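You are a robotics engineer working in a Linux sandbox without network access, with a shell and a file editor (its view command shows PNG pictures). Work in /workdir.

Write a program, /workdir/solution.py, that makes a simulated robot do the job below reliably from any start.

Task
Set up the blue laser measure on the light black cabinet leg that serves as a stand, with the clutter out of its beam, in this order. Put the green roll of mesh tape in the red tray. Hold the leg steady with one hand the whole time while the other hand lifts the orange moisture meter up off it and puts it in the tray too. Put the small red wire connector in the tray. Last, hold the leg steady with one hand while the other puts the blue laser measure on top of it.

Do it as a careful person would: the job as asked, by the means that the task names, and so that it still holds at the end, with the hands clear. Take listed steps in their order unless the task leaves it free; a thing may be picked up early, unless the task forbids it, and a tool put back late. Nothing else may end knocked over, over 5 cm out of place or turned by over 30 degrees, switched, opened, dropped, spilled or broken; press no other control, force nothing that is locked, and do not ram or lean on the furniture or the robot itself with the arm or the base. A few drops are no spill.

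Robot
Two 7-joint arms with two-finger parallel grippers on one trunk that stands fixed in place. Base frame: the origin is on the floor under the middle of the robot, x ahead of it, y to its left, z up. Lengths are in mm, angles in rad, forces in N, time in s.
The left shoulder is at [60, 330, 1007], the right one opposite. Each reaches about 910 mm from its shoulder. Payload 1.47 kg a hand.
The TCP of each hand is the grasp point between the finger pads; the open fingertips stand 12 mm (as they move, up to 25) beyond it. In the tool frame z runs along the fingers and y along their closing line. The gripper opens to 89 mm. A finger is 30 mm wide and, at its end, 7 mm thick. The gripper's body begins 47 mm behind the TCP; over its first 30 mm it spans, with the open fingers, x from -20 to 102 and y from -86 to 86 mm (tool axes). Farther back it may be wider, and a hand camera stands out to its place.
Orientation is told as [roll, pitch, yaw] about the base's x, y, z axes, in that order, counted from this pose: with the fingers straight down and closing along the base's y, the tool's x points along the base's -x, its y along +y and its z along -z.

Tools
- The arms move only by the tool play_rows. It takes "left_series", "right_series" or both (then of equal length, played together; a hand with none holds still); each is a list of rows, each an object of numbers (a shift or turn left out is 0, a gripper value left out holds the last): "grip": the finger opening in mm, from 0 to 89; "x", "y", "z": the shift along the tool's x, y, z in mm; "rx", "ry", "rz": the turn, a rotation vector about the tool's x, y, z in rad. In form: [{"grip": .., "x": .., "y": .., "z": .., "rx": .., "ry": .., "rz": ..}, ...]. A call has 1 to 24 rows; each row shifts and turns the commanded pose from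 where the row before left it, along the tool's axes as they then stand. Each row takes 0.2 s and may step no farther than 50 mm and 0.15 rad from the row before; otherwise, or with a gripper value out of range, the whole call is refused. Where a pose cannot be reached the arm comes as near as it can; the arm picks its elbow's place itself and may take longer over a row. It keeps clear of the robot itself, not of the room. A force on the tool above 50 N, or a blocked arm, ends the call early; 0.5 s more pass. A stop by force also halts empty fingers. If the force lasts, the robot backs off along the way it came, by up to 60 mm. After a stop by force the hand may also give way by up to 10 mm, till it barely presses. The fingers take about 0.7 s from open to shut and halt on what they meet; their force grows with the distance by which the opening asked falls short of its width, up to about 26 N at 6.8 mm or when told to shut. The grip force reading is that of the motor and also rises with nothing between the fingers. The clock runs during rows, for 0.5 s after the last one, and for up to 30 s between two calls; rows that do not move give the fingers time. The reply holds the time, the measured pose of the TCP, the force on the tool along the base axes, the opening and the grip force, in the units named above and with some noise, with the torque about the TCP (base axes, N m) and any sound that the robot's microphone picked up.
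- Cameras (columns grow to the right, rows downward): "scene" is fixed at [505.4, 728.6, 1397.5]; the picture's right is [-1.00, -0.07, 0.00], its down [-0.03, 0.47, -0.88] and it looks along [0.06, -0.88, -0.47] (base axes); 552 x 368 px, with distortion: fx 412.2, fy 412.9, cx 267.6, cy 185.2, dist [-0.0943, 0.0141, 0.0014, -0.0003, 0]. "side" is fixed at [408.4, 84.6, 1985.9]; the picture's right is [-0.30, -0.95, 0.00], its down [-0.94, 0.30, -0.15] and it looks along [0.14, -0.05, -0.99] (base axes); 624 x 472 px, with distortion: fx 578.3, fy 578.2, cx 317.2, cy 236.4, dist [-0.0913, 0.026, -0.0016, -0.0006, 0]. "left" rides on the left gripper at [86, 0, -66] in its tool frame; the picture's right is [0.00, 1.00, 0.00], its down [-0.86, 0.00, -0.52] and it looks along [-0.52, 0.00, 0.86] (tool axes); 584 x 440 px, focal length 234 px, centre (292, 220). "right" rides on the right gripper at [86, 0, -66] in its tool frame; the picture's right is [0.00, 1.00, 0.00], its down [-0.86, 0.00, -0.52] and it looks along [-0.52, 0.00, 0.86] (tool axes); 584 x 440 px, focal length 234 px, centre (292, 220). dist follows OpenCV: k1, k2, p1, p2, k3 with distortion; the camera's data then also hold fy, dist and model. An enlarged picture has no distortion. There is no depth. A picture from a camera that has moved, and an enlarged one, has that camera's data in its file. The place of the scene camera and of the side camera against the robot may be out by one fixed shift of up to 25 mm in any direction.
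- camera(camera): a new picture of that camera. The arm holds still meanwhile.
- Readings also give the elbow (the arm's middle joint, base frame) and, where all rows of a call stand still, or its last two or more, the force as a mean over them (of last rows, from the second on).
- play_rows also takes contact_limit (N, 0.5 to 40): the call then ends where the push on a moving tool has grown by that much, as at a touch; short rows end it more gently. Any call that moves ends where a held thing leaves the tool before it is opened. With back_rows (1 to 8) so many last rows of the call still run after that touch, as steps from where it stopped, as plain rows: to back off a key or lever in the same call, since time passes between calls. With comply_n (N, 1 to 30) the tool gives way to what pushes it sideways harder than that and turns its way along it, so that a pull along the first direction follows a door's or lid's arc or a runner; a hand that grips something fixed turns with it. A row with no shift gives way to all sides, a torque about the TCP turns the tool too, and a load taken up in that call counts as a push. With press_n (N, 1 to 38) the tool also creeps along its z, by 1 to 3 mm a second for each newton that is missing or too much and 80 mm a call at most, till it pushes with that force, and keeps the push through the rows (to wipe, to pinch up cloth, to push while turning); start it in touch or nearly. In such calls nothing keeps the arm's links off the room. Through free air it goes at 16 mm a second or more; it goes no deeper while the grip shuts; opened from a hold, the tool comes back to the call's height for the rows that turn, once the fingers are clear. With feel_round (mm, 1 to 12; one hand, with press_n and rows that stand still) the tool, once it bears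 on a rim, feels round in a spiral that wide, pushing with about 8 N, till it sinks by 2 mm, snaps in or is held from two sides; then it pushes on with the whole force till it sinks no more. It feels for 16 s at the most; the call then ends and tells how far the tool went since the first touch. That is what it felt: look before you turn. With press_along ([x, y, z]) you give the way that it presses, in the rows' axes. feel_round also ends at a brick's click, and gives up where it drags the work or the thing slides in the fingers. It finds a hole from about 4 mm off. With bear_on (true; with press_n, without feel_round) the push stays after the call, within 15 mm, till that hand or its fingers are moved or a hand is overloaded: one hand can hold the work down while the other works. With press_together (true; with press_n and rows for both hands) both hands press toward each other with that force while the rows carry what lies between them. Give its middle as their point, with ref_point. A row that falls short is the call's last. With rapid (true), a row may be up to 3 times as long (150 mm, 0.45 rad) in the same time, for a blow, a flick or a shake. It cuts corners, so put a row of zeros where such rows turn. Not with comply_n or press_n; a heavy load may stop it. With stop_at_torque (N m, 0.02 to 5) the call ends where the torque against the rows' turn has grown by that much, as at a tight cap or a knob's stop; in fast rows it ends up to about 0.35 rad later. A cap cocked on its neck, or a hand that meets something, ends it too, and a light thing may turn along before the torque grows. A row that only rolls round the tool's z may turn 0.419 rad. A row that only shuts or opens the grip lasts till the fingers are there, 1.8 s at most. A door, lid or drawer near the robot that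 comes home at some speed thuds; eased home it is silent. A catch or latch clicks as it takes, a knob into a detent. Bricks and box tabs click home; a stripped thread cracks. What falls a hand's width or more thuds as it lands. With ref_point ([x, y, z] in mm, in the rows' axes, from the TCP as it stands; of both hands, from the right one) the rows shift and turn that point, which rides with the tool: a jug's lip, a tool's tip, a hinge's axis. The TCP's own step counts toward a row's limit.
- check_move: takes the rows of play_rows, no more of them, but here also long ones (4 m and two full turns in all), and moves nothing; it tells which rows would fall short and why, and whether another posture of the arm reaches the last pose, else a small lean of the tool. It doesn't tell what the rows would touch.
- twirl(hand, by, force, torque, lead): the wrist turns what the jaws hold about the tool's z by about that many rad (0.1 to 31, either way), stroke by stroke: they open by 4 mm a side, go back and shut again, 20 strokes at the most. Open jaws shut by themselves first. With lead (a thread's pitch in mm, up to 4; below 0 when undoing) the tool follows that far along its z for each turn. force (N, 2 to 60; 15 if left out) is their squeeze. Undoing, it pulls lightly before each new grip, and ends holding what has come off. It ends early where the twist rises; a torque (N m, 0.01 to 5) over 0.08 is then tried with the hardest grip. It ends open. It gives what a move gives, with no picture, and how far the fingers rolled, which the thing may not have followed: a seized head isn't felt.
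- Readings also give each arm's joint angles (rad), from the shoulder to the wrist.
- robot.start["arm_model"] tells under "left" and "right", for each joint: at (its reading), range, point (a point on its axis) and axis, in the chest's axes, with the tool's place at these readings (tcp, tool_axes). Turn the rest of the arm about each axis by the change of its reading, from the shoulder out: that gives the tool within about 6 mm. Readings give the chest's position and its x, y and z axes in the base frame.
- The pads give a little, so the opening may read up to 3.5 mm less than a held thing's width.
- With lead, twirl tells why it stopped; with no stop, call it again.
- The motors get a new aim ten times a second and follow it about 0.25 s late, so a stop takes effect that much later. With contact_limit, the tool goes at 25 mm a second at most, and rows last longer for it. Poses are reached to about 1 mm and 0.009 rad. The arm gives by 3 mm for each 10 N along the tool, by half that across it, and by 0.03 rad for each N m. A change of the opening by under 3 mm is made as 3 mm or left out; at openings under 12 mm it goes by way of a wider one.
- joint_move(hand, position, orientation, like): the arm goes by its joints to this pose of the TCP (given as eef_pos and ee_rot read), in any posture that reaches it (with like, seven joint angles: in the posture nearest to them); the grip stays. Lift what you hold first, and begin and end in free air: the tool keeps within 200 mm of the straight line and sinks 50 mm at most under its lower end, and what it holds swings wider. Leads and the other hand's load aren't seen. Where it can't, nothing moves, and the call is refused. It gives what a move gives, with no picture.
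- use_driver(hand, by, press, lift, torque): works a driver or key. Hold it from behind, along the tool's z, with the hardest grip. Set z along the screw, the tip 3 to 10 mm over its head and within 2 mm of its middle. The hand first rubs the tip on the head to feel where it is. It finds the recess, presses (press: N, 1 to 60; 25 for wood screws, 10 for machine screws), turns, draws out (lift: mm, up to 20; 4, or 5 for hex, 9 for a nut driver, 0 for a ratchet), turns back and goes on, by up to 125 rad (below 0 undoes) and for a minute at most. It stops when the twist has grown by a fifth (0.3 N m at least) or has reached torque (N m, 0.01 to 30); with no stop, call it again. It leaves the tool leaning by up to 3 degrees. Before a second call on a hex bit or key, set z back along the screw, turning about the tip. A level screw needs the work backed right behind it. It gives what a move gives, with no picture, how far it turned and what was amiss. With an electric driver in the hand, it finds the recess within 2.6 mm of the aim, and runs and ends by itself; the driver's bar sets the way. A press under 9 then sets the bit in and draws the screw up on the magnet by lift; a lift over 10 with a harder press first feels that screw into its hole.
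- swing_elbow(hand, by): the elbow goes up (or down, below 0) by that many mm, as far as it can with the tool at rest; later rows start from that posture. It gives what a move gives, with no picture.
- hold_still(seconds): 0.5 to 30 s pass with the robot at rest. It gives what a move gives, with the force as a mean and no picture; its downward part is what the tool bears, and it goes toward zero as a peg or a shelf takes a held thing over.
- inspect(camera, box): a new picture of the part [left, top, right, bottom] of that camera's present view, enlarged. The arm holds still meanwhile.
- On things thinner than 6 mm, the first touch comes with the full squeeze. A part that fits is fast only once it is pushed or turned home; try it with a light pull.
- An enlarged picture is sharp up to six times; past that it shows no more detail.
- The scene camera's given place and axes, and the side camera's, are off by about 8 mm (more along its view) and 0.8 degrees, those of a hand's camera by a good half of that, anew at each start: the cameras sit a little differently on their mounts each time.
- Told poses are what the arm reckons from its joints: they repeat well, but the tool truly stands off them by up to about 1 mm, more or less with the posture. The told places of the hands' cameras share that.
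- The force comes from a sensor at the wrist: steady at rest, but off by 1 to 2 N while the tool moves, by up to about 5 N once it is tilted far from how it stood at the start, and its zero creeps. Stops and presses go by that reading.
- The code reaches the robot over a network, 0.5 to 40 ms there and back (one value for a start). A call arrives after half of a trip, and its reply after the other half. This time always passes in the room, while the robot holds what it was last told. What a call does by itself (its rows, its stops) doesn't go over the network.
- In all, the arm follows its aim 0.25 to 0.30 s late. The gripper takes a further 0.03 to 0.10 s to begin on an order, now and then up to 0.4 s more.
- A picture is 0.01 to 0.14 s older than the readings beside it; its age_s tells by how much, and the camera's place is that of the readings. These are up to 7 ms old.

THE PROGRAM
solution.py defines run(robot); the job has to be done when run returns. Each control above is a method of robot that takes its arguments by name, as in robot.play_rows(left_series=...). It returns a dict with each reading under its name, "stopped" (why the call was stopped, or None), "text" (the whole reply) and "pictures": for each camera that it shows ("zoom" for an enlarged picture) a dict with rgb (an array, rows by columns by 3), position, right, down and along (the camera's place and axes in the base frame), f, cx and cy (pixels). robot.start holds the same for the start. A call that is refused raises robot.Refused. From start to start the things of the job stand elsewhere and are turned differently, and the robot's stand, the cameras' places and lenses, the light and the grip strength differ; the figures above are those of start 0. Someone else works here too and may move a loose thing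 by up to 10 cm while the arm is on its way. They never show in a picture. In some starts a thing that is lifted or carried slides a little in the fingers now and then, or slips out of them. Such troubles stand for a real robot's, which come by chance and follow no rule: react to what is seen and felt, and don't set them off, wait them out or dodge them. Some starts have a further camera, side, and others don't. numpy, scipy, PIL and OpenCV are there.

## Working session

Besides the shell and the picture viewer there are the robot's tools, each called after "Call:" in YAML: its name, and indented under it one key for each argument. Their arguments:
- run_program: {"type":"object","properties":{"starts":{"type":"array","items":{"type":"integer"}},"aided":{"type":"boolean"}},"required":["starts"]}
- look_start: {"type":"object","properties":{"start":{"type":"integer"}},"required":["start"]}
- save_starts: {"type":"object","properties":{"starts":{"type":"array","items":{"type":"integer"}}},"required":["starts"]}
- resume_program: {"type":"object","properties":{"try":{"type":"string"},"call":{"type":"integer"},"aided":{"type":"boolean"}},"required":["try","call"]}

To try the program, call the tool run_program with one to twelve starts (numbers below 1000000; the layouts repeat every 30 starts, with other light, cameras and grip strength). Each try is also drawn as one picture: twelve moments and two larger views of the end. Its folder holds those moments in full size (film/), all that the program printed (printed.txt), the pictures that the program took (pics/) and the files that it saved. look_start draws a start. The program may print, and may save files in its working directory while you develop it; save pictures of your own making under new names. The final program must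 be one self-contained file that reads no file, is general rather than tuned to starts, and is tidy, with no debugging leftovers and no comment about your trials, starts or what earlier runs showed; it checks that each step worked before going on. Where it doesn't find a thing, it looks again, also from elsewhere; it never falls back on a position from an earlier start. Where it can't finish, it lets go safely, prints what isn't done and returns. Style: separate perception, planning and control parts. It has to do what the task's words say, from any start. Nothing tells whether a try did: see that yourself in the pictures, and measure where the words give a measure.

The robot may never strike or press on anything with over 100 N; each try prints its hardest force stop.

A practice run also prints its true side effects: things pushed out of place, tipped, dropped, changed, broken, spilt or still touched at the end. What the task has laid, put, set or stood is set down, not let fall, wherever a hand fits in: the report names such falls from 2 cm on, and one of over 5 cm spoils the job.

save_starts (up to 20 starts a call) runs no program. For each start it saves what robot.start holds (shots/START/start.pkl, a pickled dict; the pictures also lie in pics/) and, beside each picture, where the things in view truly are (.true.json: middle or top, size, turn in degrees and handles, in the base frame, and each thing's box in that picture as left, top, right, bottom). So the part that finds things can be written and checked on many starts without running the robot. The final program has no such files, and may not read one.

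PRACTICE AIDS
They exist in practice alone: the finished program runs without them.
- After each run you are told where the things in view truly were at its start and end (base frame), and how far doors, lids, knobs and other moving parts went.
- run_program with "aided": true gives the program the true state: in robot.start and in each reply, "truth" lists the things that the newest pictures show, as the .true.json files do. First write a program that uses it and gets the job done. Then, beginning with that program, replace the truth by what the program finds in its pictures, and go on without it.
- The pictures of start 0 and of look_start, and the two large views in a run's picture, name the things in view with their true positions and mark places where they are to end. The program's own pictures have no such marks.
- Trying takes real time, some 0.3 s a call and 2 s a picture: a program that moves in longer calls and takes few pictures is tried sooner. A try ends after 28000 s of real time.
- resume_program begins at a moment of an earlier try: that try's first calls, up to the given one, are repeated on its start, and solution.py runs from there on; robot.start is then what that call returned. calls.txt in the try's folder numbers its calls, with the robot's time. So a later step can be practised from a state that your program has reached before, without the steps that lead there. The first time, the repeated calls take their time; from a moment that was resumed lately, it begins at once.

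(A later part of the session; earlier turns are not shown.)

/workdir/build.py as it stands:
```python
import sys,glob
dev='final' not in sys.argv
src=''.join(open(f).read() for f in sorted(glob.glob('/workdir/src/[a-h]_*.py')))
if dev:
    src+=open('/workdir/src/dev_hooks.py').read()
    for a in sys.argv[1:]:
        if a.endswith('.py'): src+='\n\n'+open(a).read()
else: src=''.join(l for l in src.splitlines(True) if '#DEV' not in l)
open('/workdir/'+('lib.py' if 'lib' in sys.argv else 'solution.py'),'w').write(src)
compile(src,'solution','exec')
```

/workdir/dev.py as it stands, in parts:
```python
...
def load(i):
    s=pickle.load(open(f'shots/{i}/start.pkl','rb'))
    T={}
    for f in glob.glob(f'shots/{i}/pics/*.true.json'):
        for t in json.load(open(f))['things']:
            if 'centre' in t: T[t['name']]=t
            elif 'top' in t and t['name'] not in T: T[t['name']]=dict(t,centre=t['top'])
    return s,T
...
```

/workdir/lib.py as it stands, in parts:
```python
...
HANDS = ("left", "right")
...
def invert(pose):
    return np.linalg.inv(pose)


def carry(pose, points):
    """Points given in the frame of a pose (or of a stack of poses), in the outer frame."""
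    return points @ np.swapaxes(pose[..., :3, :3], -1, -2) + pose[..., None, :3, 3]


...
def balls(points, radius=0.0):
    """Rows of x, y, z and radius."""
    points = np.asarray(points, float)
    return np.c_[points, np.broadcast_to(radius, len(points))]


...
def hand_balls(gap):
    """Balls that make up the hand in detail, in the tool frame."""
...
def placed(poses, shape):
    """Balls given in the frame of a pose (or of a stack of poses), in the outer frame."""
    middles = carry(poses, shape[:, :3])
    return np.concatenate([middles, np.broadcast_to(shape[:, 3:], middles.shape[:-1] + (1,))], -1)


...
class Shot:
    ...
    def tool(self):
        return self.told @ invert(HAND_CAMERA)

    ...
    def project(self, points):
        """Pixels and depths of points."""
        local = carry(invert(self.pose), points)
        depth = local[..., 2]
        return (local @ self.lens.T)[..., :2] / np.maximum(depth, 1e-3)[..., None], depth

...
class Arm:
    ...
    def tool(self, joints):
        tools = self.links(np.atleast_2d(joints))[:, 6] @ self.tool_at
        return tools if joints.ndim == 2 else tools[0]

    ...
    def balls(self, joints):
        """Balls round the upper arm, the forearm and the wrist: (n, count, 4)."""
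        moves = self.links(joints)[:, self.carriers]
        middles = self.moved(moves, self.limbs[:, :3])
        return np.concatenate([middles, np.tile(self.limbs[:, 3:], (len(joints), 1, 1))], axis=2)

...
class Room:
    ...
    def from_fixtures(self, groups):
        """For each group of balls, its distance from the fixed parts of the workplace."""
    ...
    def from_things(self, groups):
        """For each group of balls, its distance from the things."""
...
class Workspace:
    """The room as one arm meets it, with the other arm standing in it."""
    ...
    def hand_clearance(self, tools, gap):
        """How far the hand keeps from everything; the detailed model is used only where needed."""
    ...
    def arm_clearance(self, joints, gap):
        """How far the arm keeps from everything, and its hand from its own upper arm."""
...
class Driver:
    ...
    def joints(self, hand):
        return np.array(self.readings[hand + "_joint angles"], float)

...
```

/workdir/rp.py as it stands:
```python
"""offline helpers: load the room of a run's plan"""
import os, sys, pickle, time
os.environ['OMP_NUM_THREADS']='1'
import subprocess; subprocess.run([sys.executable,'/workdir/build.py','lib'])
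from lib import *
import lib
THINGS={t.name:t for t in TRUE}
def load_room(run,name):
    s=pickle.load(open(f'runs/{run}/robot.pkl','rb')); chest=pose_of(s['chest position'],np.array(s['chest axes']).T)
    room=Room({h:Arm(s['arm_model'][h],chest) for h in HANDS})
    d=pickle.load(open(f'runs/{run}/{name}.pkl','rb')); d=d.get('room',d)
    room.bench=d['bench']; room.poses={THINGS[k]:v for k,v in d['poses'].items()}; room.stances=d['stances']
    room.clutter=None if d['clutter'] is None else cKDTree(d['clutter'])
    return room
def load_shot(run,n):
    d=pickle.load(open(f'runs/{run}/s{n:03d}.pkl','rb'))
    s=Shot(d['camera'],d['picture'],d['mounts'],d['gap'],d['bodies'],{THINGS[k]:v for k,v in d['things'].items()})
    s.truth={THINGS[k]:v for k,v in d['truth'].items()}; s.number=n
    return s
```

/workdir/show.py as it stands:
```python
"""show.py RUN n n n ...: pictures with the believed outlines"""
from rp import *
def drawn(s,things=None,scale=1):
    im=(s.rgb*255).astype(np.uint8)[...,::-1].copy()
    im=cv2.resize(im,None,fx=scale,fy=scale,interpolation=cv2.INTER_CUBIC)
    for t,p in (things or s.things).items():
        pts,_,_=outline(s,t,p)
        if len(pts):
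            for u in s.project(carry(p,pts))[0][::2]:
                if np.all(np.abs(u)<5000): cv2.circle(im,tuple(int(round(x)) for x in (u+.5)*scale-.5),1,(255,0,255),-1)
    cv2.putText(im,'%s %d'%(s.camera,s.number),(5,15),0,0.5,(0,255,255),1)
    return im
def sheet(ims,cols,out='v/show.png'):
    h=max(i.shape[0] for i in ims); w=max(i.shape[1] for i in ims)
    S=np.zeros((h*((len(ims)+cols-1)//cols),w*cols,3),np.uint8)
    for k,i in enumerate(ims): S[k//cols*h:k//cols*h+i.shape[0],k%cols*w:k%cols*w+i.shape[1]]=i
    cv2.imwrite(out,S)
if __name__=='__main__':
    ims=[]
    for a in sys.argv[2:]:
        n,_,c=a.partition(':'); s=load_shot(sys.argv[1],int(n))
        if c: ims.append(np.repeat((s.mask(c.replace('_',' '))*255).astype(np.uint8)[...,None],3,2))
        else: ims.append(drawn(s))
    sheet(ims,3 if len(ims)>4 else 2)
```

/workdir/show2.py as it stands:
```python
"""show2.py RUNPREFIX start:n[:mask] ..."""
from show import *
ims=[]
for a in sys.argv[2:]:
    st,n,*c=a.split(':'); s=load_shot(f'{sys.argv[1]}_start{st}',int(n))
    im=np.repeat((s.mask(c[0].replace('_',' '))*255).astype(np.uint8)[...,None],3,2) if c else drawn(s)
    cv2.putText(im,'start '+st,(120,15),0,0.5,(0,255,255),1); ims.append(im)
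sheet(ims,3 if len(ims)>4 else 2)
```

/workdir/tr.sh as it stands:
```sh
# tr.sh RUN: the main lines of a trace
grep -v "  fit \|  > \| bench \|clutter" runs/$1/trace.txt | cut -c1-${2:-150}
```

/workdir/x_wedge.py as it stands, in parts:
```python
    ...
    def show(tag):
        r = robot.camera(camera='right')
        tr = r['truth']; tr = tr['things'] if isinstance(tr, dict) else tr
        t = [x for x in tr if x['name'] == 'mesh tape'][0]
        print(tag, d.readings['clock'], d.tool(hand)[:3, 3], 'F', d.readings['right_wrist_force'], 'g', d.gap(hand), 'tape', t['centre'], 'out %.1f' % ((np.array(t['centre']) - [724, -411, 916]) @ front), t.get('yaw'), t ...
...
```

```bash
cd /workdir && cat src/c_arm.py; bash tr.sh 031_start83 170 | head -70; grep -n "connector" runs/031_start83/trace.txt | cut -c1-150 | head -70
```

```text
# ======================================================================================
# Planning
# ======================================================================================

class Arm:
    """Kinematics of one arm; every method works on stacks of joint vectors."""

    LEAST_ELBOW_BEND = 0.66
    LONGEST_STRETCH = 648.0

    def __init__(self, model, chest):
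        self.at = np.array(model["at"])
        self.low, self.high = np.array(model["range"]).T + [[0.12], [-0.12]]
        self.low[3] = self.LEAST_ELBOW_BEND
        self.points = carry(chest, np.array(model["point"]))
        self.axes = np.array(model["axis"]) @ chest[:3, :3].T
        self.axes /= length(self.axes)[:, None]
        self.cross = np.cross(np.eye(3), self.axes[:, None])
        axes = Rotation.from_matrix(np.array(model["tool_axes"]).T).as_matrix()
        self.tool_at = chest @ pose_of(model["tcp"], axes)
        self.shoulder = self.points[1]
        self.limbs, self.carriers = self.model_limbs()

    def model_limbs(self):
        """Balls round the limbs at the model's readings, and the link that carries each.

        The upper arm bows toward the other arm, and the forearm's end away from it.
        """
        mirror = np.sign(self.axes[0, 2])
        upper, forearm = unit(self.points[2] - self.shoulder), self.axes[4]
        forearm = forearm * np.sign(forearm @ (self.points[4] - self.points[3]))
        limbs = [
            (1, self.shoulder, upper, 1, [(0, 105, 56), (70, 115, 50), (130, 105, 52),
                                          (140, 30, 52), (200, 0, 54)]),
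            (2, self.points[2], upper, 3, [(-15, 10, 60)]),
            (2, self.points[3], upper, 3, [(0, 35, 54), (0, -45, 54)]),
            (3, self.points[4], forearm, 3, [(-310, -45, 48), (-295, 0, 52), (-250, 0, 50)]),
            (4, self.points[4], forearm, 5, [(-205, 0, 48), (-160, -25, 46), (-110, -62, 38),
                                             (-55, -78, 36), (0, -60, 52), (0, 0, 54)])]
        rows = [(*(origin + along * way + mirror * aside * self.axes[joint]), radius, link)
                for link, origin, way, joint, members in limbs for along, aside, radius in members]
        return np.array(rows)[:, :4], np.array(rows)[:, 4].astype(int)

    def links(self, joints):
        """How each link has moved from the model's readings: (n, 7, 4, 4)."""
        angles = (joints - self.at)[..., None, None]
        spins = (np.eye(3) + np.sin(angles) * self.cross
                 + (1 - np.cos(angles)) * (self.cross @ self.cross))
        moves = np.zeros(joints.shape + (4, 4))
        moves[..., :3, :3], moves[..., 3, 3] = spins, 1
        moves[..., :3, 3] = self.points - np.einsum("njab,jb->nja", spins, self.points)
        for joint in range(1, 7):
            moves[:, joint] = moves[:, joint - 1] @ moves[:, joint]
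        return moves

    @staticmethod
    def moved(moves, points):
        """Each point taken along by its own link."""
        return np.einsum("njab,jb->nja", moves[..., :3, :3], points) + moves[..., :3, 3]

    def tool(self, joints):
        tools = self.links(np.atleast_2d(joints))[:, 6] @ self.tool_at
        return tools if joints.ndim == 2 else tools[0]

    def solve(self, targets, joints, rounds=25):
        """Joint vectors near the given ones that reach the targets, and which of them do."""
        joints = np.array(joints, float)
        for remaining in range(rounds, -1, -1):
            moves = self.links(joints)
            tools = moves[:, 6] @ self.tool_at
            spin = Rotation.from_matrix(targets[:, :3, :3] @ tools[:, :3, :3].transpose(0, 2, 1))
            error = np.c_[(targets - tools)[:, :3, 3] / 400, spin.as_rotvec()]
            size = length(error)
            if not remaining or size.max() < 5e-4:
                break
            axes = np.einsum("njab,jb->nja", moves[..., :3, :3], self.axes)
            sweep = np.cross(axes, tools[:, None, :3, 3] - self.moved(moves, self.points)) / 400
            slopes = np.concatenate([sweep, axes], axis=2)
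            normal = slopes.transpose(0, 2, 1) @ slopes + np.eye(6) * 4e-4
            error *= np.minimum(1, 0.5 / (size + 1e-9))[:, None]
            step = (slopes @ np.linalg.solve(normal, error[..., None]))[..., 0]
            step /= np.maximum(1, np.abs(step).max(axis=1, keepdims=True) / 0.5)
            joints = np.clip(joints + step, np.minimum(self.low, joints),
                             np.maximum(self.high, joints))
        return joints, size < 2.5e-3

    def stretch(self, targets):
        """How far from the shoulder the forearm has to end for these tool poses."""
        wrists = targets[..., :3, 3] - 247 * targets[..., :3, 2] - self.shoulder
        along = np.sum(wrists * targets[..., :3, 2], axis=-1)
        across = np.sqrt(np.maximum(np.sum(wrists ** 2, axis=-1) - along ** 2, 0))
        return np.hypot(along, across - 76)

    def in_range(self, targets):
        return self.stretch(targets) < self.LONGEST_STRETCH

    def reach(self, targets, lean=0.0):
        """Joint vectors for the targets with the elbow up, or leaning to a side."""
        wrists = targets[:, :3, 3] - 230 * targets[:, :3, 2] - self.shoulder
        stretch = np.clip((length(wrists) - 250) / 450, 0, 1)
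        joints = np.zeros((len(targets), 7))
        joints[:, 0] = heading(wrists) * np.sign(self.axes[0, 2]) - lean * (1 - stretch)
        joints[:, 1], joints[:, 2] = -0.3 + 1.4 * stretch, lean
        joints[:, 3], joints[:, 5] = 2.3 - 1.4 * stretch, 1.1
        rest = self.tool(joints)
        facing = np.einsum("nab,na->nb", rest[:, :3, :3], targets[:, :3, 0])
        roll = heading(facing) * np.sign(self.axes[6] @ self.tool_at[:3, 2])
        joints[:, 6] = np.clip(roll, self.low[6], self.high[6])
        return self.solve(targets, joints)

    def follow(self, joints, poses):
        """The joints along a row of tool poses, or None where the arm can't follow."""
        path = []
        for pose in poses:
            step, reached = self.solve(pose[None], joints[None], rounds=8)
            if not reached[0] or np.abs(step[0] - joints).max() > 0.7:
                return None
            joints = step[0]
            path.append(joints)

    def balls(self, joints):
        """Balls round the upper arm, the forearm and the wrist: (n, count, 4)."""
        moves = self.links(joints)[:, self.carriers]
        middles = self.moved(moves, self.limbs[:, :3])
        return np.concatenate([middles, np.tile(self.limbs[:, 3:], (len(joints), 1, 1))], axis=2)

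    def column(self):
        return balls(self.shoulder + corners((0,), (0,), (-240, -160, -80, 0)), 72)

    def strain(self, joints):
        """A cost for postures near joint limits, a stretched elbow or a straight wrist."""
        room = np.minimum(joints - self.low, self.high - joints)
        return (np.sum(np.maximum(0, 1 - room / 0.35) ** 2, axis=1)
                + 0.05 * np.sum(joints[:, (2, 4, 6)] ** 2, axis=1)
                + 0.3 * np.maximum(0, 1 - np.abs(joints[:, 5]) / 0.4))
 24.7|   3       spot tray l7,l8,r9,r10 [550.5  14.5 920. ] 135 up 1 sup 0.69 view 0.64 moved 0.01 err [-0.5 -0.5 -0. ]
 24.7|   4       spot meter l7,l8,r9,r10 [ 727.8  192.4 1004. ] -135 up 1 sup 0.71 view 0.99 moved 0.03 err [ 0.5  1.1 -0. ]
 24.7|   4       spot measure l7,l8,r9,r10 none
 24.7|   5       spot leg l7,l8,r9,r10 none
 24.7|   5       spot connector l7,l8,r9,r10 [659.3  92.1 903. ] -0 up 1 sup 0.61 view 1.00 moved - err [ 1.3  1.1 -0. ]
 24.7|  22 tape end {-1: np.float64(6.539209976387905), 1: np.float64(5.768633455274458)}
 24.7|  22 ===== mesh tape
 24.7|  25 PLAN 1 r 1.6(g0.6 t12 x53 o28|d0.9 sh0 cl9) None
 62.0|  26 gripped mesh tape 45.20 46
 63.1|  26 in hand mesh tape 0.81 0.48 True [ 0.5 -0.   1.4] [-0.8 -0.1  0.2] s16 err [-0.  -1.8 -0.1]
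 63.1|  26 delivery 0.88 short 0 cl 8.68 [521.5  43.5 919. ]
 69.9|  26 in hand mesh tape 0.75 0.48 False [ 0.5 -0.2  0.4] [ 0.3  4.8 -2.7] s17 err [ 0.5 -1.   0.4]
 69.9|  26 delivery 0.39 short 0 cl 9.24 [515.2  42.8 919. ]
 72.8|  26 in hand mesh tape 0.78 0.48 True [-0.3 -0.3 -0.1] [ 0.2 -0.2 -0.2] s18 err [-0.  -1.9 -0.1]
 77.1|  26 set down True [0.2 0.  0.7]
 87.4|  26 ===== moisture meter
 87.4|  31 PLAN 2 r 4.2(g1.6 t34 x57 o28|d1.7 sh0 cl2) hold 0.7 spare 51 slope 11
 96.3|  31       spot tray l22 [551.4  13.2 920. ] 135 up 1 sup 0.58 view 0.86 moved 0.62 err [ 0.4 -1.8 -0. ]
 96.3|  31       spot connector l22 [659.2  86.1 898. ] 158 up -0 sup 0.48 view 0.96 moved 6.26 err [ 1.2 -4.9 -5. ]
 97.6|  31       spot tray l23 [551.2  13.3 920. ] 135 up 1 sup 0.58 view 0.86 moved 0.84 err [ 0.2 -1.7 -0. ]
 97.6|  31       spot connector l23 [659.2  85.7 898. ] -76 up 0 sup 0.61 view 0.88 moved 0.39 err [ 1.2 -5.3 -5. ]
 98.9|  31 SETBACK the wire connector is not where it was
102.9|  36 PLAN 3 r 4.2(g1.6 t34 x57 o28|d1.7 sh0 cl2) hold 0.7 spare 43 slope 11
112.0|  37       spot tray l26 [551.   12.6 920. ] 136 up 1 sup 0.53 view 0.72 moved 0.76 err [ 0.  -2.4 -0. ]
112.0|  37       spot connector l26 [659.7  86.6 898. ] 103 up -0 sup 0.54 view 1.00 moved 0.84 err [ 1.7 -4.4 -5. ]
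115.7|  37       spot connector l27 [659.5  86.3 898. ] -118 up 0 sup 0.47 view 1.00 moved 0.23 err [ 1.5 -4.7 -5. ]
118.2|  37       spot leg l28 [728.4 190.1 940. ] -0 up 1 sup 0.61 view 0.75 moved 1.79 err [ 0.4 -1.9 -0. ]
118.2|  37       spot connector l28 [659.1  91.1 903. ] 0 up 1 sup 0.71 view 1.00 moved 6.95 err [1.1 0.1 0. ]
119.5|  37       spot connector l29 [658.8  91.1 903. ] 0 up 1 sup 0.64 view 1.00 moved 0.28 err [ 0.8  0.1 -0. ]
120.7|  37 SETBACK the wire connector is not where it was
127.5|  42 PLAN 4 r 4.1(g1.4 t34 x55 o28|d1.7 sh0 cl6) hold 0.7 spare 33 slope 11
136.9|  42       spot tray l32 none
136.9|  42       spot connector l32 [659.2  86.8 898. ] 152 up -0 sup 0.63 view 1.00 moved 6.66 err [ 1.2 -4.2 -5. ]
138.2|  42       spot tray l33 [550.   12.7 920. ] 135 up 1 sup 0.48 view 0.61 moved 1.78 err [-1.  -2.3 -0. ]
138.2|  42       spot connector l33 [659.6  86.6 898. ] 108 up -0 sup 0.59 view 1.00 moved 0.40 err [ 1.6 -4.4 -5. ]
139.5|  42 SETBACK the wire connector is not where it was
143.7|  47 PLAN 5 r 4.3(g1.6 t34 x57 o28|d1.7 sh0 cl2) hold 0.7 spare 54 slope 15
152.4|  47       spot tray l36 [551.6  13.1 920. ] 135 up 1 sup 0.59 view 0.85 moved 0.38 err [ 0.6 -1.9 -0. ]
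152.4|  47       spot leg l36 [727.8 191.7 940. ] -0 up 1 sup 0.66 view 0.52 moved 0.70 err [-0.2 -0.3  0. ]
154.9|  47       spot leg l37 [728.3 190.9 940. ] -0 up 1 sup 0.48 view 0.65 moved 0.93 err [ 0.3 -1.1  0. ]
154.9|  48       spot connector l37 [659.7  91.2 903. ] 0 up 1 sup 0.48 view 1.00 moved 6.79 err [ 1.7  0.2 -0. ]
157.5|  48       spot leg l38 [728.4 189.6 940. ] 0 up 1 sup 0.67 view 0.53 moved 2.10 err [ 0.4 -2.4 -0. ]
157.5|  48       spot connector l38 [657.   86.3 898. ] -123 up 0 sup 0.57 view 0.58 moved 1.67 err [-1.  -4.7 -5. ]
168.9|  48       spot connector r40 [659.   90.4 903. ] -0 up 1 sup 0.54 view 1.00 moved 6.42 err [ 1.  -0.6 -0. ]
170.2|  48       spot connector r41 none
171.5|  48 SETBACK the wire connector is not where it was
176.7|  50 PLAN 6 r 3.4(g1.4 t34 x55 o28|d1.8 sh0 cl6) None
183.8|  50       spot connector r44 [658.2  90.7 903. ] -0 up 1 sup 0.70 view 1.00 moved 0.61 err [ 0.2 -0.3 -0. ]
189.5|  50       spot connector r46 [660.   91.2 903. ] -0 up 1 sup 0.71 view 0.50 moved 1.28 err [2.  0.2 0. ]
192.9|  50 gripped moisture meter 55.20 55
194.6|  50 in hand moisture meter 0.99 0.63 True [ 0.1 -0.2 -0.8] [ 0.5 -0.5  0.2] s47 err [ 0.3 -1.5 -1.5]
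194.6|  51 delivery 1.78 short 0 cl 6.14 [613.4 -40.2 908. ]
199.5|  51 in hand moisture meter 0.93 0.84 True [-0.3  0.3 -3.5] [-0.4 -3.8 -0.1] s48 err [-0.2 -1.1 -2. ]
199.5|  51 delivery 1.87 short 0 cl 4.70 [612.3 -39.2 908. ]
204.1|  51 in hand moisture meter 0.97 0.84 True [ 0.   0.1 -0.2] [-0.3 -0.5 -0.2] s49 err [ 0.9 -1.2 -1.7]
210.0|  51 set down True [0.3 0.1 2. ]
226.2|  52       spot tray l51 none
226.2|  52       spot leg l51 none
226.2|  52       spot connector l51 [659.1  90.9 903. ] 0 up 1 sup 0.64 view 1.00 moved 0.66 err [ 1.1 -0.1 -0. ]
230.4|  52 ===== wire connector
230.4|  53 PLAN 7 l 2.2(g0.8 t0 x19 o28|d1.3 sh0 cl5) None
237.2|  53       spot connector l54 [658.6  91.2 903. ] -0 up 1 sup 0.48 view 1.00 moved 1.14 err [ 0.6  0.2 -0. ]
240.5|  53       spot leg l55 [729.9 191.  940. ] 0 up 1 sup 0.71 view 0.72 moved 3.73 err [ 1.9  3.  -0. ]
240.5|  53       spot connector l55 none
245.7|  53 gripped wire connector 14.40 18
246.9|  54 delivery 0.95 short 0 cl 6.37 [515.8  43.  907. ]
258.1|  54 set down True [ 0.5 -0.2  0.3]
266.1|  54 ===== laser measure
266.1|  55 PLAN 8 l 5.8(g1.2 t43 x38 o28|d2.0 sh0 cl4) hold 0.9 spare 8 slope 19
266.1|  76 PLAN 9 drag left [-42.4   0. ] 7.35
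22: 24.7|   5       spot connector l7,l8,r9,r10 [659.3  92.1 903. ] -0 up 1 sup 0.61 view 1.00 moved - err [ 1.3  1.1 -0. ]
31: 24.7|  22       fit connector s11,s12 [659.4  92.2 903. ] -0 up 1 sup 0.66 view 1.00 moved 0.15 err [ 1.4  1.2 -0. ]
38: 53.5|  26       fit connector r13 [658.9  89.8 903. ] -0 up 1 sup 1.00 view 0.25 moved 2.27 err [ 0.9 -1.2 -0. ]
54: 69.9|  26       fit connector r17 [659.1  89.9 903. ] -0 up 1 sup 0.77 view 1.00 moved 2.19 err [ 1.1 -1.1 -0. ]
67: 82.0|  26       fit connector r19 [659.3  89.1 903. ] -0 up 1 sup 0.49 view 0.38 moved 0.83 err [ 1.3 -1.9 -0. ]
77: 87.4|  26       fit connector s20,s21 [659.1  90.9 903. ] -0 up 1 sup 0.53 view 1.00 moved 1.00 err [ 1.1 -0.1 -0. ]
86: 96.3|  31       fit connector l22 [659.8  90.8 903. ] -0 up 1 sup 0.25 view 0.88 moved 1.13 err [ 1.8 -0.2 -0. ]
87: 96.3|  31       spot connector l22 [659.2  86.1 898. ] 158 up -0 sup 0.48 view 0.96 moved 6.26 err [ 1.2 -4.9 -5. ]
94: 97.6|  31       fit connector l23 [659.1  86.  898. ] 167 up 0 sup 0.57 view 0.96 moved 0.18 err [ 1.1 -5.  -5. ]
95: 97.6|  31       spot connector l23 [659.2  85.7 898. ] -76 up 0 sup 0.61 view 0.88 moved 0.39 err [ 1.2 -5.3 -5. ]
98: 98.9|  31 SETBACK the wire connector is not where it was
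105:102.9|  32       fit connector s24,s25 [659.4  85.8 898. ] -124 up 0 sup 0.53 view 1.00 moved 0.29 err [ 1.4 -5.2 -5. ]
114:112.0|  37       fit connector l26 [659.3  86.3 898. ] 166 up 0 sup 0.55 view 1.00 moved 0.38 err [ 1.3 -4.7 -5. ]
115:112.0|  37       spot connector l26 [659.7  86.6 898. ] 103 up -0 sup 0.54 view 1.00 moved 0.84 err [ 1.7 -4.4 -5. ]
121:115.7|  37       fit connector l27 [659.4  86.3 898. ] -127 up 0 sup 0.52 view 1.00 moved 0.14 err [ 1.4 -4.7 -5. ]
122:115.7|  37       spot connector l27 [659.5  86.3 898. ] -118 up 0 sup 0.47 view 1.00 moved 0.23 err [ 1.5 -4.7 -5. ]
129:118.2|  37       fit connector l28 [659.3  86.1 898. ] -140 up 0 sup 0.51 view 1.00 moved 0.25 err [ 1.3 -4.9 -5. ]
130:118.2|  37       spot connector l28 [659.1  91.1 903. ] 0 up 1 sup 0.71 view 1.00 moved 6.95 err [1.1 0.1 0. ]
136:119.5|  37       fit connector l29 [658.8  91.2 903. ] 0 up 1 sup 0.67 view 1.00 moved 0.31 err [ 0.8  0.2 -0. ]
137:119.5|  37       spot connector l29 [658.8  91.1 903. ] 0 up 1 sup 0.64 view 1.00 moved 0.28 err [ 0.8  0.1 -0. ]
140:120.7|  37 SETBACK the wire connector is not where it was
148:127.5|  37       fit connector s30,s31 [659.1  91.6 903. ] 0 up 1 sup 0.63 view 1.00 moved 0.54 err [ 1.1  0.6 -0. ]
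157:136.9|  42       fit connector l32 [658.9  91.6 903. ] 0 up 1 sup 0.40 view 1.00 moved 0.49 err [ 0.9  0.6 -0. ]
158:136.9|  42       spot connector l32 [659.2  86.8 898. ] 152 up -0 sup 0.63 view 1.00 moved 6.66 err [ 1.2 -4.2 -5. ]
165:138.2|  42       fit connector l33 [659.4  86.6 898. ] 118 up -0 sup 0.54 view 1.00 moved 0.24 err [ 1.4 -4.4 -5. ]
166:138.2|  42       spot connector l33 [659.6  86.6 898. ] 108 up -0 sup 0.59 view 1.00 moved 0.40 err [ 1.6 -4.4 -5. ]
169:139.5|  42 SETBACK the wire connector is not where it was
176:143.7|  43       fit connector s34,s35 [659.8  86.6 898. ] 110 up -0 sup 0.56 view 1.00 moved 0.44 err [ 1.8 -4.4 -5. ]
186:152.4|  47       fit connector l36 [659.5  85.9 898. ] 110 up -0 sup 0.54 view 0.25 moved 0.75 err [ 1.5 -5.1 -5. ]
193:154.9|  47       fit connector l37 [658.7  86.4 898. ] 106 up -0 sup 0.46 view 1.00 moved 0.68 err [ 0.7 -4.6 -5. ]
194:154.9|  48       spot connector l37 [659.7  91.2 903. ] 0 up 1 sup 0.48 view 1.00 moved 6.79 err [ 1.7  0.2 -0. ]
201:157.5|  48       fit connector l38 [659.   85.8 898. ] 94 up -0 sup 0.43 view 0.58 moved 0.63 err [ 1.  -5.2 -5. ]
202:157.5|  48       spot connector l38 [657.   86.3 898. ] -123 up 0 sup 0.57 view 0.58 moved 1.67 err [-1.  -4.7 -5. ]
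215:168.9|  48       fit connector r40 [658.1  85.4 898. ] 137 up -0 sup 0.10 view 1.00 moved 1.17 err [ 0.1 -5.6 -5. ]
216:168.9|  48       spot connector r40 [659.   90.4 903. ] -0 up 1 sup 0.54 view 1.00 moved 6.42 err [ 1.  -0.6 -0. ]
221:170.2|  48       fit connector r41 [658.8  90.5 903. ] -0 up 1 sup 0.45 view 1.00 moved 0.28 err [ 0.8 -0.5 -0. ]
222:170.2|  48       spot connector r41 none
225:171.5|  48 SETBACK the wire connector is not where it was
232:176.7|  48       fit connector s42,s43 [658.7  91.1 903. ] -0 up 1 sup 0.52 view 1.00 moved 0.59 err [ 0.7  0.1 -0. ]
240:183.8|  50       fit connector r44 [658.5  90.7 903. ] -0 up 1 sup 0.65 view 1.00 moved 0.40 err [ 0.5 -0.3 -0. ]
241:183.8|  50       spot connector r44 [658.2  90.7 903. ] -0 up 1 sup 0.70 view 1.00 moved 0.61 err [ 0.2 -0.3 -0. ]
245:187.0|  50       fit connector r45 [659.1  90.2 903. ] -0 up 1 sup 0.78 view 1.00 moved 0.83 err [ 1.1 -0.8 -0. ]
249:189.5|  50       fit connector r46 [659.8  91.  903. ] -0 up 1 sup 0.71 view 0.50 moved 1.08 err [ 1.8  0.  -0. ]
250:189.5|  50       spot connector r46 [660.   91.2 903. ] -0 up 1 sup 0.71 view 0.50 moved 1.28 err [2.  0.2 0. ]
256:194.6|  50       fit connector r47 [659.8  91.  903. ] -0 up 1 sup 0.89 view 0.46 moved 1.09 err [ 1.8  0.  -0. ]
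262:199.5|  51       fit connector r48 [658.5  89.6 903. ] -0 up 1 sup 0.81 view 0.73 moved 0.88 err [ 0.5 -1.4 -0. ]
270:204.1|  51       fit connector r49 [658.3  89.9 903. ] -0 up 1 sup 0.87 view 0.67 moved 0.89 err [ 0.3 -1.1 -0. ]
280:215.3|  51       fit connector r50 [657.7  89.2 903. ] -0 up 1 sup 0.81 view 0.40 moved 1.76 err [-0.3 -1.8 -0. ]
293:226.2|  52       fit connector l51 [659.   90.7 903. ] -0 up 1 sup 0.59 view 1.00 moved 0.52 err [ 1.  -0.3 -0. ]
294:226.2|  52       spot connector l51 [659.1  90.9 903. ] 0 up 1 sup 0.64 view 1.00 moved 0.66 err [ 1.1 -0.1 -0. ]
299:230.4|  52 ===== wire connector
303:230.4|  52       fit connector s52,s53 [659.2  91.1 903. ] -0 up 1 sup 0.60 view 1.00 moved 0.91 err [ 1.2  0.1 -0. ]
312:237.2|  53       fit connector l54 [658.6  91.2 903. ] -0 up 1 sup 0.46 view 1.00 moved 1.05 err [ 0.6  0.2 -0. ]
313:237.2|  53       spot connector l54 [658.6  91.2 903. ] -0 up 1 sup 0.48 view 1.00 moved 1.14 err [ 0.6  0.2 -0. ]
318:240.5|  53       fit connector l55 [658.8  90.9 903. ] -0 up 1 sup 0.54 view 1.00 moved 0.30 err [ 0.8 -0.1 -0. ]
319:240.5|  53       spot connector l55 none
323:245.7|  53 gripped wire connector 14.40 18
```

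```bash
cd /workdir && cat > q26.py <<'E'
from rp import *
run='031_start115'
for n in ('s056','s057','s058','s059','s062','s091'):
    room=load_room(run,n); sp=Workspace(room,'right'); j=sp.joints[None]
    b=sp.arm.balls(j)[0]; tool=sp.arm.tool(sp.joints)
    print(n,'tcp',tool[:3,3],'j',np.round(sp.joints,2).tolist(),'arm',sp.arm_clearance(j,sp.gap),'hand',sp.hand_clearance(tool[None],sp.gap))
    if n=='s062':
        for x in b[-9:]: print('   ',x,'fix',room.from_fixtures(x[None,None]),'things',room.from_things(x[None,None]), 'bench frame',carry(invert(room.bench),x[None,:3])[0])
        for x in placed(tool,hand_balls(37))[-4:]: print('  h',x,'fix',room.from_fixtures(x[None,None]),'things',room.from_things(x[None,None]), carry(invert(room.bench),x[None,:3])[0])
E
python q26.py; python show2.py 031 115:53 115:54 115:59 115:60 115:65 115:66; ls runs/031_start115/film
```

```text
s056 tcp [660.4  72.2 964.9] j [1.53, 1.05, -1.15, 1.94, 0.06, -0.51, 0.93] arm [21.] hand [25.]
s057 tcp [702.3  85.4 953.5] j [1.38, 1.12, -1.09, 1.74, 0.06, -0.46, 0.94] arm [21.] hand [18.4]
s058 tcp [744.3  96.6 942.1] j [1.24, 1.21, -1.05, 1.52, 0.06, -0.39, 0.95] arm [13.] hand [15.6]
s059 tcp [744.2  96.3 941.9] j [1.24, 1.21, -1.04, 1.52, 0.06, -0.39, 0.95] arm [13.6] hand [-0.3]
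s062 tcp [744.3  96.1 941.7] j [1.23, 1.21, -1.04, 1.52, 0.06, -0.39, 0.94] arm [13.3] hand [-0.5]
    [ 262.   -31.5 1137.6   48. ] fix [25.] things [25.] bench frame [-245.2 -266.9  247.6]
    [ 258.5  -12.  1094.5   52. ] fix [25.] things [25.] bench frame [-264.7 -270.4  204.5]
    [ 298.5  -15.1 1074.2   50. ] fix [25.] things [25.] bench frame [-261.7 -230.4  184.2]
    [ 338.6  -18.1 1053.9   48. ] fix [25.] things [25.] bench frame [-258.6 -190.3  163.9]
    [ 387.6  -33.8 1053.2   46. ] fix [25.] things [25.] bench frame [-242.9 -141.3  163.2]
    [ 445.4  -55.9 1059.6   38. ] fix [25.] things [25.] bench frame [-220.8  -83.5  169.6]
    [ 500.1  -67.8 1047.3   36. ] fix [25.] things [25.] bench frame [-209.   -28.9  157.3]
    [ 542.5  -62.4 1008.4   52. ] fix [25.] things [20.7] bench frame [-214.4   13.6  118.4]
    [521.  -32.  961.3  54. ] fix [17.3] things [17.9] bench frame [-244.8   -8.    71.3]
  h [604.8  56.1 979.8  46. ] fix [25.] things [25.] [-332.8   75.9   89.8]
  h [572.3  46.7 988.7  46. ] fix [25.] things [25.] [-323.5   43.4   98.7]
  h [539.8  37.4 997.6  46. ] fix [25.] things [25.] [-314.2   10.8  107.6]
  h [ 509.1   28.6 1006.    46. ] fix [25.] things [25.] [-305.4  -19.8  116. ]
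s091 tcp [744.4  96.3 941.7] j [1.23, 1.21, -1.04, 1.52, 0.06, -0.39, 0.94] arm [13.3] hand [-0.3]
00_0s.png
01_21s.png
02_59s.png
03_79s.png
04_104s.png
05_127s.png
06_159s.png
07_198s.png
08_257s.png
09_318s.png
10_371s.png
11_425s.png
```

View /workdir/v/show.png

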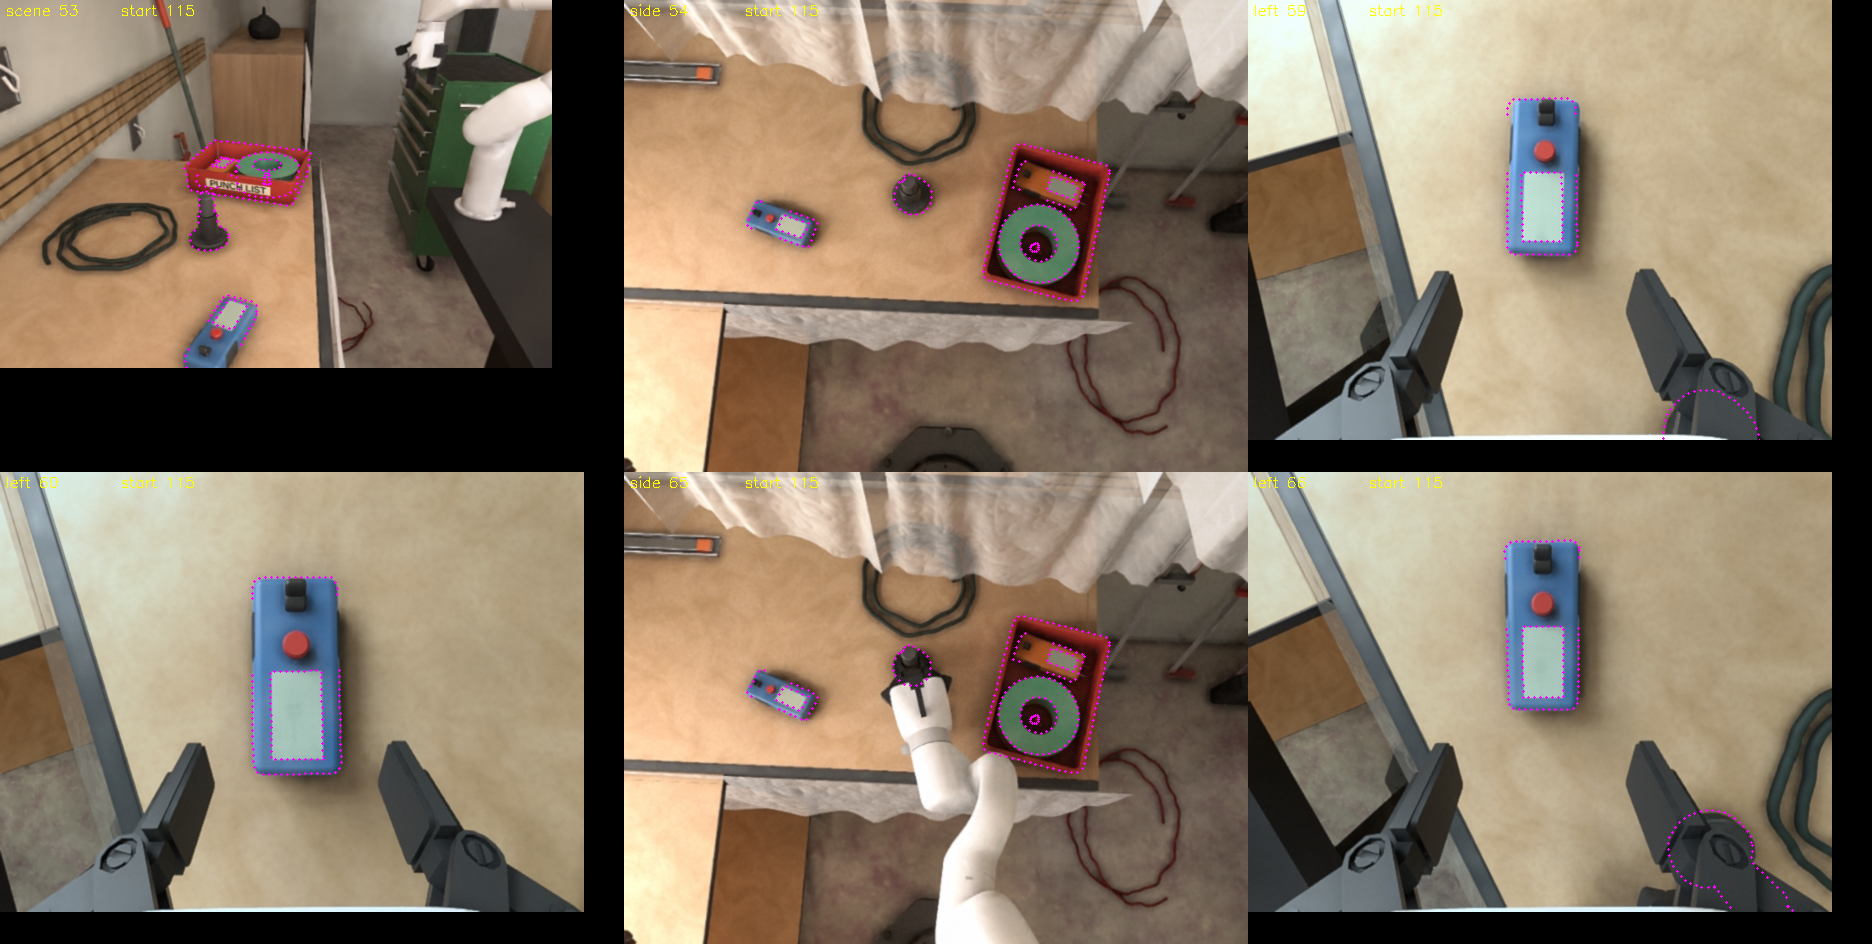

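```bash
cd /workdir && cat > q27.py <<'E'
from rp import *
ims=[]
for run,n in (('031_start115',64),('031_start115',65),('031_start115',71),('031_start108',40)):
    s=load_shot(run,n); room=load_room(run,'s%03d'%n); k=4
    im=cv2.resize((s.rgb*255).astype(np.uint8),None,fx=k,fy=k,interpolation=cv2.INTER_CUBIC)
    h='left' if '108' in run else 'right'
    arm=room.arms[h]; b=arm.balls(room.stances[h][0][None])[0]
    px,d=s.project(b[:,:3])
    for p,dd,r in list(zip(px,d,b[:,3]))[-4:]:
        cv2.circle(im,tuple(int(v) for v in (p+0.5)*k),int(k*s.lens[0,0]*r/dd),(255,0,255),1)
    c=((px[-1]+0.5)*k).astype(int); x0=max(c[0]-300,0); y0=max(c[1]-300,0)
    ims.append(cv2.resize(im[y0:y0+600,x0:x0+600],(600,600)))
cv2.imwrite('v/show.png',np.vstack([np.hstack(ims[:2]),np.hstack(ims[2:])])[...,::-1])
E
python q27.py
```

```text
(no output)
```

View /workdir/v/show.png

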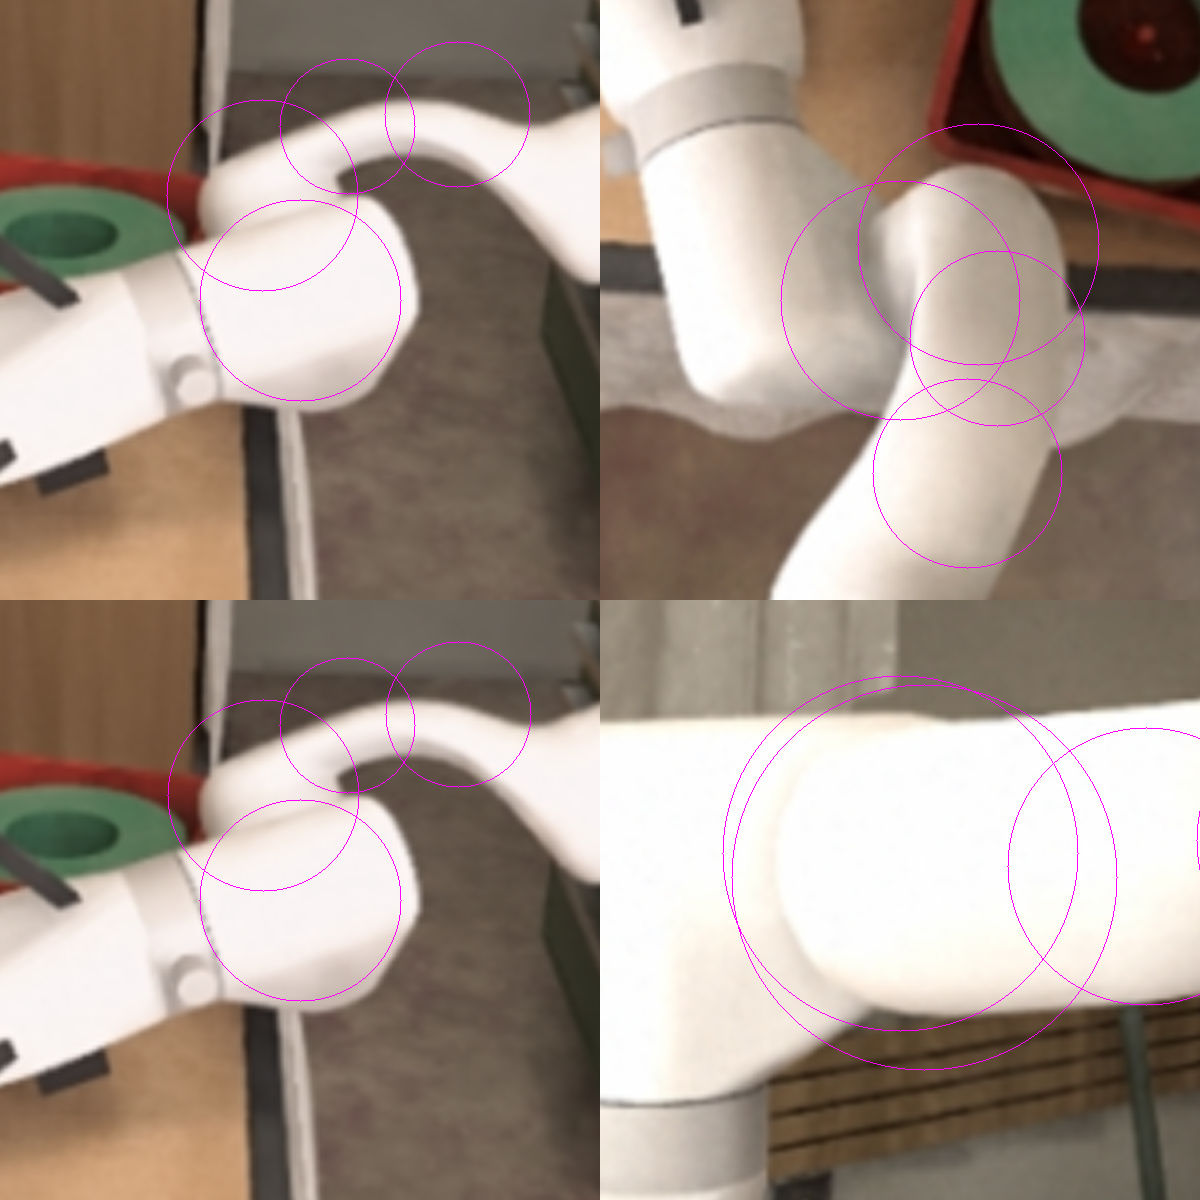

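```bash
cd /workdir && cat > q28.py <<'E'
from rp import *
import glob
rows=[]
for d in sorted(glob.glob('runs/02[5-9]_*')+glob.glob('runs/03*')):
    run=d[5:]
    if not os.path.exists(d+'/robot.pkl'): continue
    base=None; seen=set()
    for f in sorted(glob.glob(d+'/s*.pkl')):
        D=pickle.load(open(f,'rb'))
        if 'room' not in D or D['room']['bench'] is None: continue
        if base is None: base=load_room(run,os.path.basename(f)[:-4])
        room=base; r=D['room']; room.bench=r['bench']; room.poses={THINGS[k]:v for k,v in r['poses'].items() if k=='red tray'}; room.clutter=None
        for h in HANDS:
            j=r['stances'][h][0]; key=(h,)+tuple(np.round(j,1))
            if key in seen: continue
            seen.add(key)
            arm=room.arms[h]; b=arm.balls(j[None])[0]
            out=(b[-1,:3]-b[-2,:3])/60
            fx=room.from_fixtures(b[-2:,None]); th=room.from_things(b[-2:,None])
            if min(fx.min(),th.min())<24:
                rows.append((run,os.path.basename(f),h,fx,th,out[2],carry(invert(room.bench),b[-1:,:3])[0]))
for r in rows: print(*r[:3],'fix',r[3],'tray',r[4],'outz %.2f'%r[5],r[6])
E
python q28.py | awk '{k=$1$3} !(k in s) || 1 {s[k]=1; print}' | cut -c1-140 | head -90
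```

```text
027_start17 s038.pkl right fix [22.2 25. ] tray [25. 25.] outz 0.06 [-105.6  107.5  359.4]
027_start17 s039.pkl right fix [23.7 25. ] tray [25. 25.] outz 0.07 [-150.6  104.9  359.9]
027_start17 s041.pkl right fix [18.3 25. ] tray [25. 25.] outz 0.07 [-164.2  100.6  369.7]
027_start17 s058.pkl right fix [25. 25.] tray [16.4 25. ] outz 0.87 [-209.5  332.1  131.7]
027_start17 s059.pkl right fix [25. 25.] tray [15.8 25. ] outz 0.87 [-209.   331.9  130.9]
027_start21 s025.pkl right fix [23.9 25. ] tray [25. 25.] outz 0.06 [-105.6  102.7  360.1]
027_start21 s028.pkl right fix [18.2 25. ] tray [25. 25.] outz 0.07 [-196.2   98.   372. ]
027_start26 s028.pkl left fix [22.9 25. ] tray [25. 25.] outz 0.91 [-459.3  -12.3  123.8]
027_start26 s029.pkl left fix [24. 25.] tray [25. 25.] outz 0.91 [-462.9  -13.4  124.6]
027_start27 s039.pkl left fix [11.6 25. ] tray [25. 25.] outz -0.20 [-51.  145.3 360.5]
027_start27 s040.pkl left fix [22.5 25. ] tray [25. 25.] outz -0.20 [-29.6 156.8 340. ]
027_start30 s010.pkl right fix [21.3 25. ] tray [25. 25.] outz -0.32 [-156.8   70.5  393.3]
027_start30 s073.pkl right fix [17.1 25. ] tray [25. 25.] outz -0.41 [-154.2   82.5  367.7]
027_start31 s010.pkl right fix [20.4 25. ] tray [25. 25.] outz -0.33 [-159.9   71.3  393.8]
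027_start31 s031.pkl right fix [20.5 25. ] tray [25. 25.] outz 0.11 [-86.7 120.9 357.9]
027_start31 s057.pkl right fix [20.6 25. ] tray [17.6 25. ] outz 0.90 [-209.8  337.   126.8]
027_start31 s061.pkl right fix [21.3 25. ] tray [18. 25.] outz 0.90 [-209.7  337.2  127.4]
027_start50 s025.pkl right fix [23.4 25. ] tray [25. 25.] outz 0.22 [-98.  101.8 375.8]
027_start50 s026.pkl right fix [20.8 25. ] tray [25. 25.] outz 0.20 [-140.2  103.6  374.9]
028_start26 s025.pkl left fix [23.6 25. ] tray [25. 25.] outz 0.91 [-461.8  -15.3  123.1]
028_start26 s027.pkl left fix [23.2 25. ] tray [25. 25.] outz 0.91 [-462.3  -14.9  123. ]
028_start26 s046.pkl right fix [25. 25.] tray [17.8 25. ] outz 0.94 [-114.2  324.   134.9]
029_start62 s010.pkl right fix [21.1 25. ] tray [25. 25.] outz -0.33 [-159.7   70.7  393.8]
029_start64 s057.pkl right fix [25. 25.] tray [20.7 25. ] outz 0.86 [-192.3  359.7  148.4]
029_start65 s010.pkl right fix [21. 25.] tray [25. 25.] outz -0.33 [-157.3   70.8  393.2]
029_start66 s010.pkl right fix [21.4 25. ] tray [25. 25.] outz -0.33 [-160.4   70.3  394.2]
029_start67 s010.pkl right fix [22.6 25. ] tray [25. 25.] outz -0.33 [-160.7   69.1  394.1]
029_start67 s024.pkl left fix [23.3 25. ] tray [25. 25.] outz 0.89 [-550.3   23.7  128.8]
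029_start68 s010.pkl right fix [22.2 25. ] tray [25. 25.] outz -0.32 [-157.1   69.7  392.1]
029_start68 s017.pkl right fix [18.8 25. ] tray [25. 25.] outz -0.13 [-41.5 135.6 344.8]
029_start68 s029.pkl right fix [20.3 25. ] tray [25. 25.] outz 0.07 [-71.  118.3 356.9]
029_start69 s045.pkl right fix [17.6 25. ] tray [16. 25.] outz 0.91 [-179.5  344.1  124.1]
029_start70 s025.pkl right fix [21.9 25. ] tray [25. 25.] outz 0.13 [-86.8 120.8 358. ]
029_start71 s045.pkl right fix [23.3 25. ] tray [25. 25.] outz 0.89 [-161.6  303.2  128.9]
030_start78 s017.pkl left fix [22.4 21.7] tray [25. 25.] outz -0.02 [-165.4  194.5  345.4]
030_start80 s028.pkl right fix [23.4 25. ] tray [25. 25.] outz 0.08 [-210.1  106.   360.9]
030_start80 s029.pkl right fix [20.4 25. ] tray [25. 25.] outz 0.08 [-182.9   96.8  371.6]
030_start83 s045.pkl right fix [25. 25.] tray [25.  23.3] outz -0.94 [-147.6   82.2  137.3]
030_start85 s069.pkl left fix [23.5 25. ] tray [25. 25.] outz 0.89 [-607.1  117.3  128.9]
030_start85 s070.pkl left fix [22.3 25. ] tray [25. 25.] outz 0.89 [-608.4  118.5  127.8]
030_start86 s024.pkl left fix [22.9 25. ] tray [25. 25.] outz 0.91 [-461.6   -8.6  125.2]
030_start86 s045.pkl right fix [16.4 25. ] tray [16.7 25. ] outz 0.95 [-103.9  327.5  125.6]
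030_start89 s017.pkl right fix [23.4 25. ] tray [25. 25.] outz -0.00 [-63.5  93.7 361.5]
030_start90 s010.pkl right fix [21.5 25. ] tray [25. 25.] outz -0.32 [-158.3   70.2  393.9]
030_start90 s063.pkl right fix [18.6 25. ] tray [25. 25.] outz -0.41 [-156.1   80.5  368.3]
030_start91 s025.pkl right fix [22.1 25. ] tray [25. 25.] outz 0.10 [-62.1 117.3 357.2]
030_start91 s051.pkl right fix [20.4 25. ] tray [20.2 25. ] outz 0.90 [-196.8  338.2  126.6]
031_start108 s012.pkl left fix [25. 24.] tray [25. 25.] outz 0.02 [-85.  250.  345.6]
031_start110 s034.pkl right fix [19.1 25. ] tray [25. 25.] outz -0.56 [-335.1  161.2  316.1]
031_start113 s040.pkl left fix [25.  19.8] tray [25. 25.] outz 0.00 [-95.3 171.8 352.8]
031_start113 s041.pkl left fix [25.  21.5] tray [25. 25.] outz 0.00 [-95.9 170.3 351.6]
031_start115 s058.pkl right fix [25. 17.] tray [21.1 18.2] outz -0.79 [-245.5   -8.2   71. ]
031_start115 s059.pkl right fix [25.  17.6] tray [21. 18.] outz -0.78 [-244.9   -8.    71.6]
031_start116 s024.pkl left fix [23. 25.] tray [25. 25.] outz 0.92 [-462.1  -10.4  125. ]
031_start116 s045.pkl right fix [25. 25.] tray [20.5 25. ] outz 0.94 [-114.6  327.6  133.8]
031_start120 s010.pkl right fix [21. 25.] tray [25. 25.] outz -0.32 [-156.4   70.7  393.6]
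```

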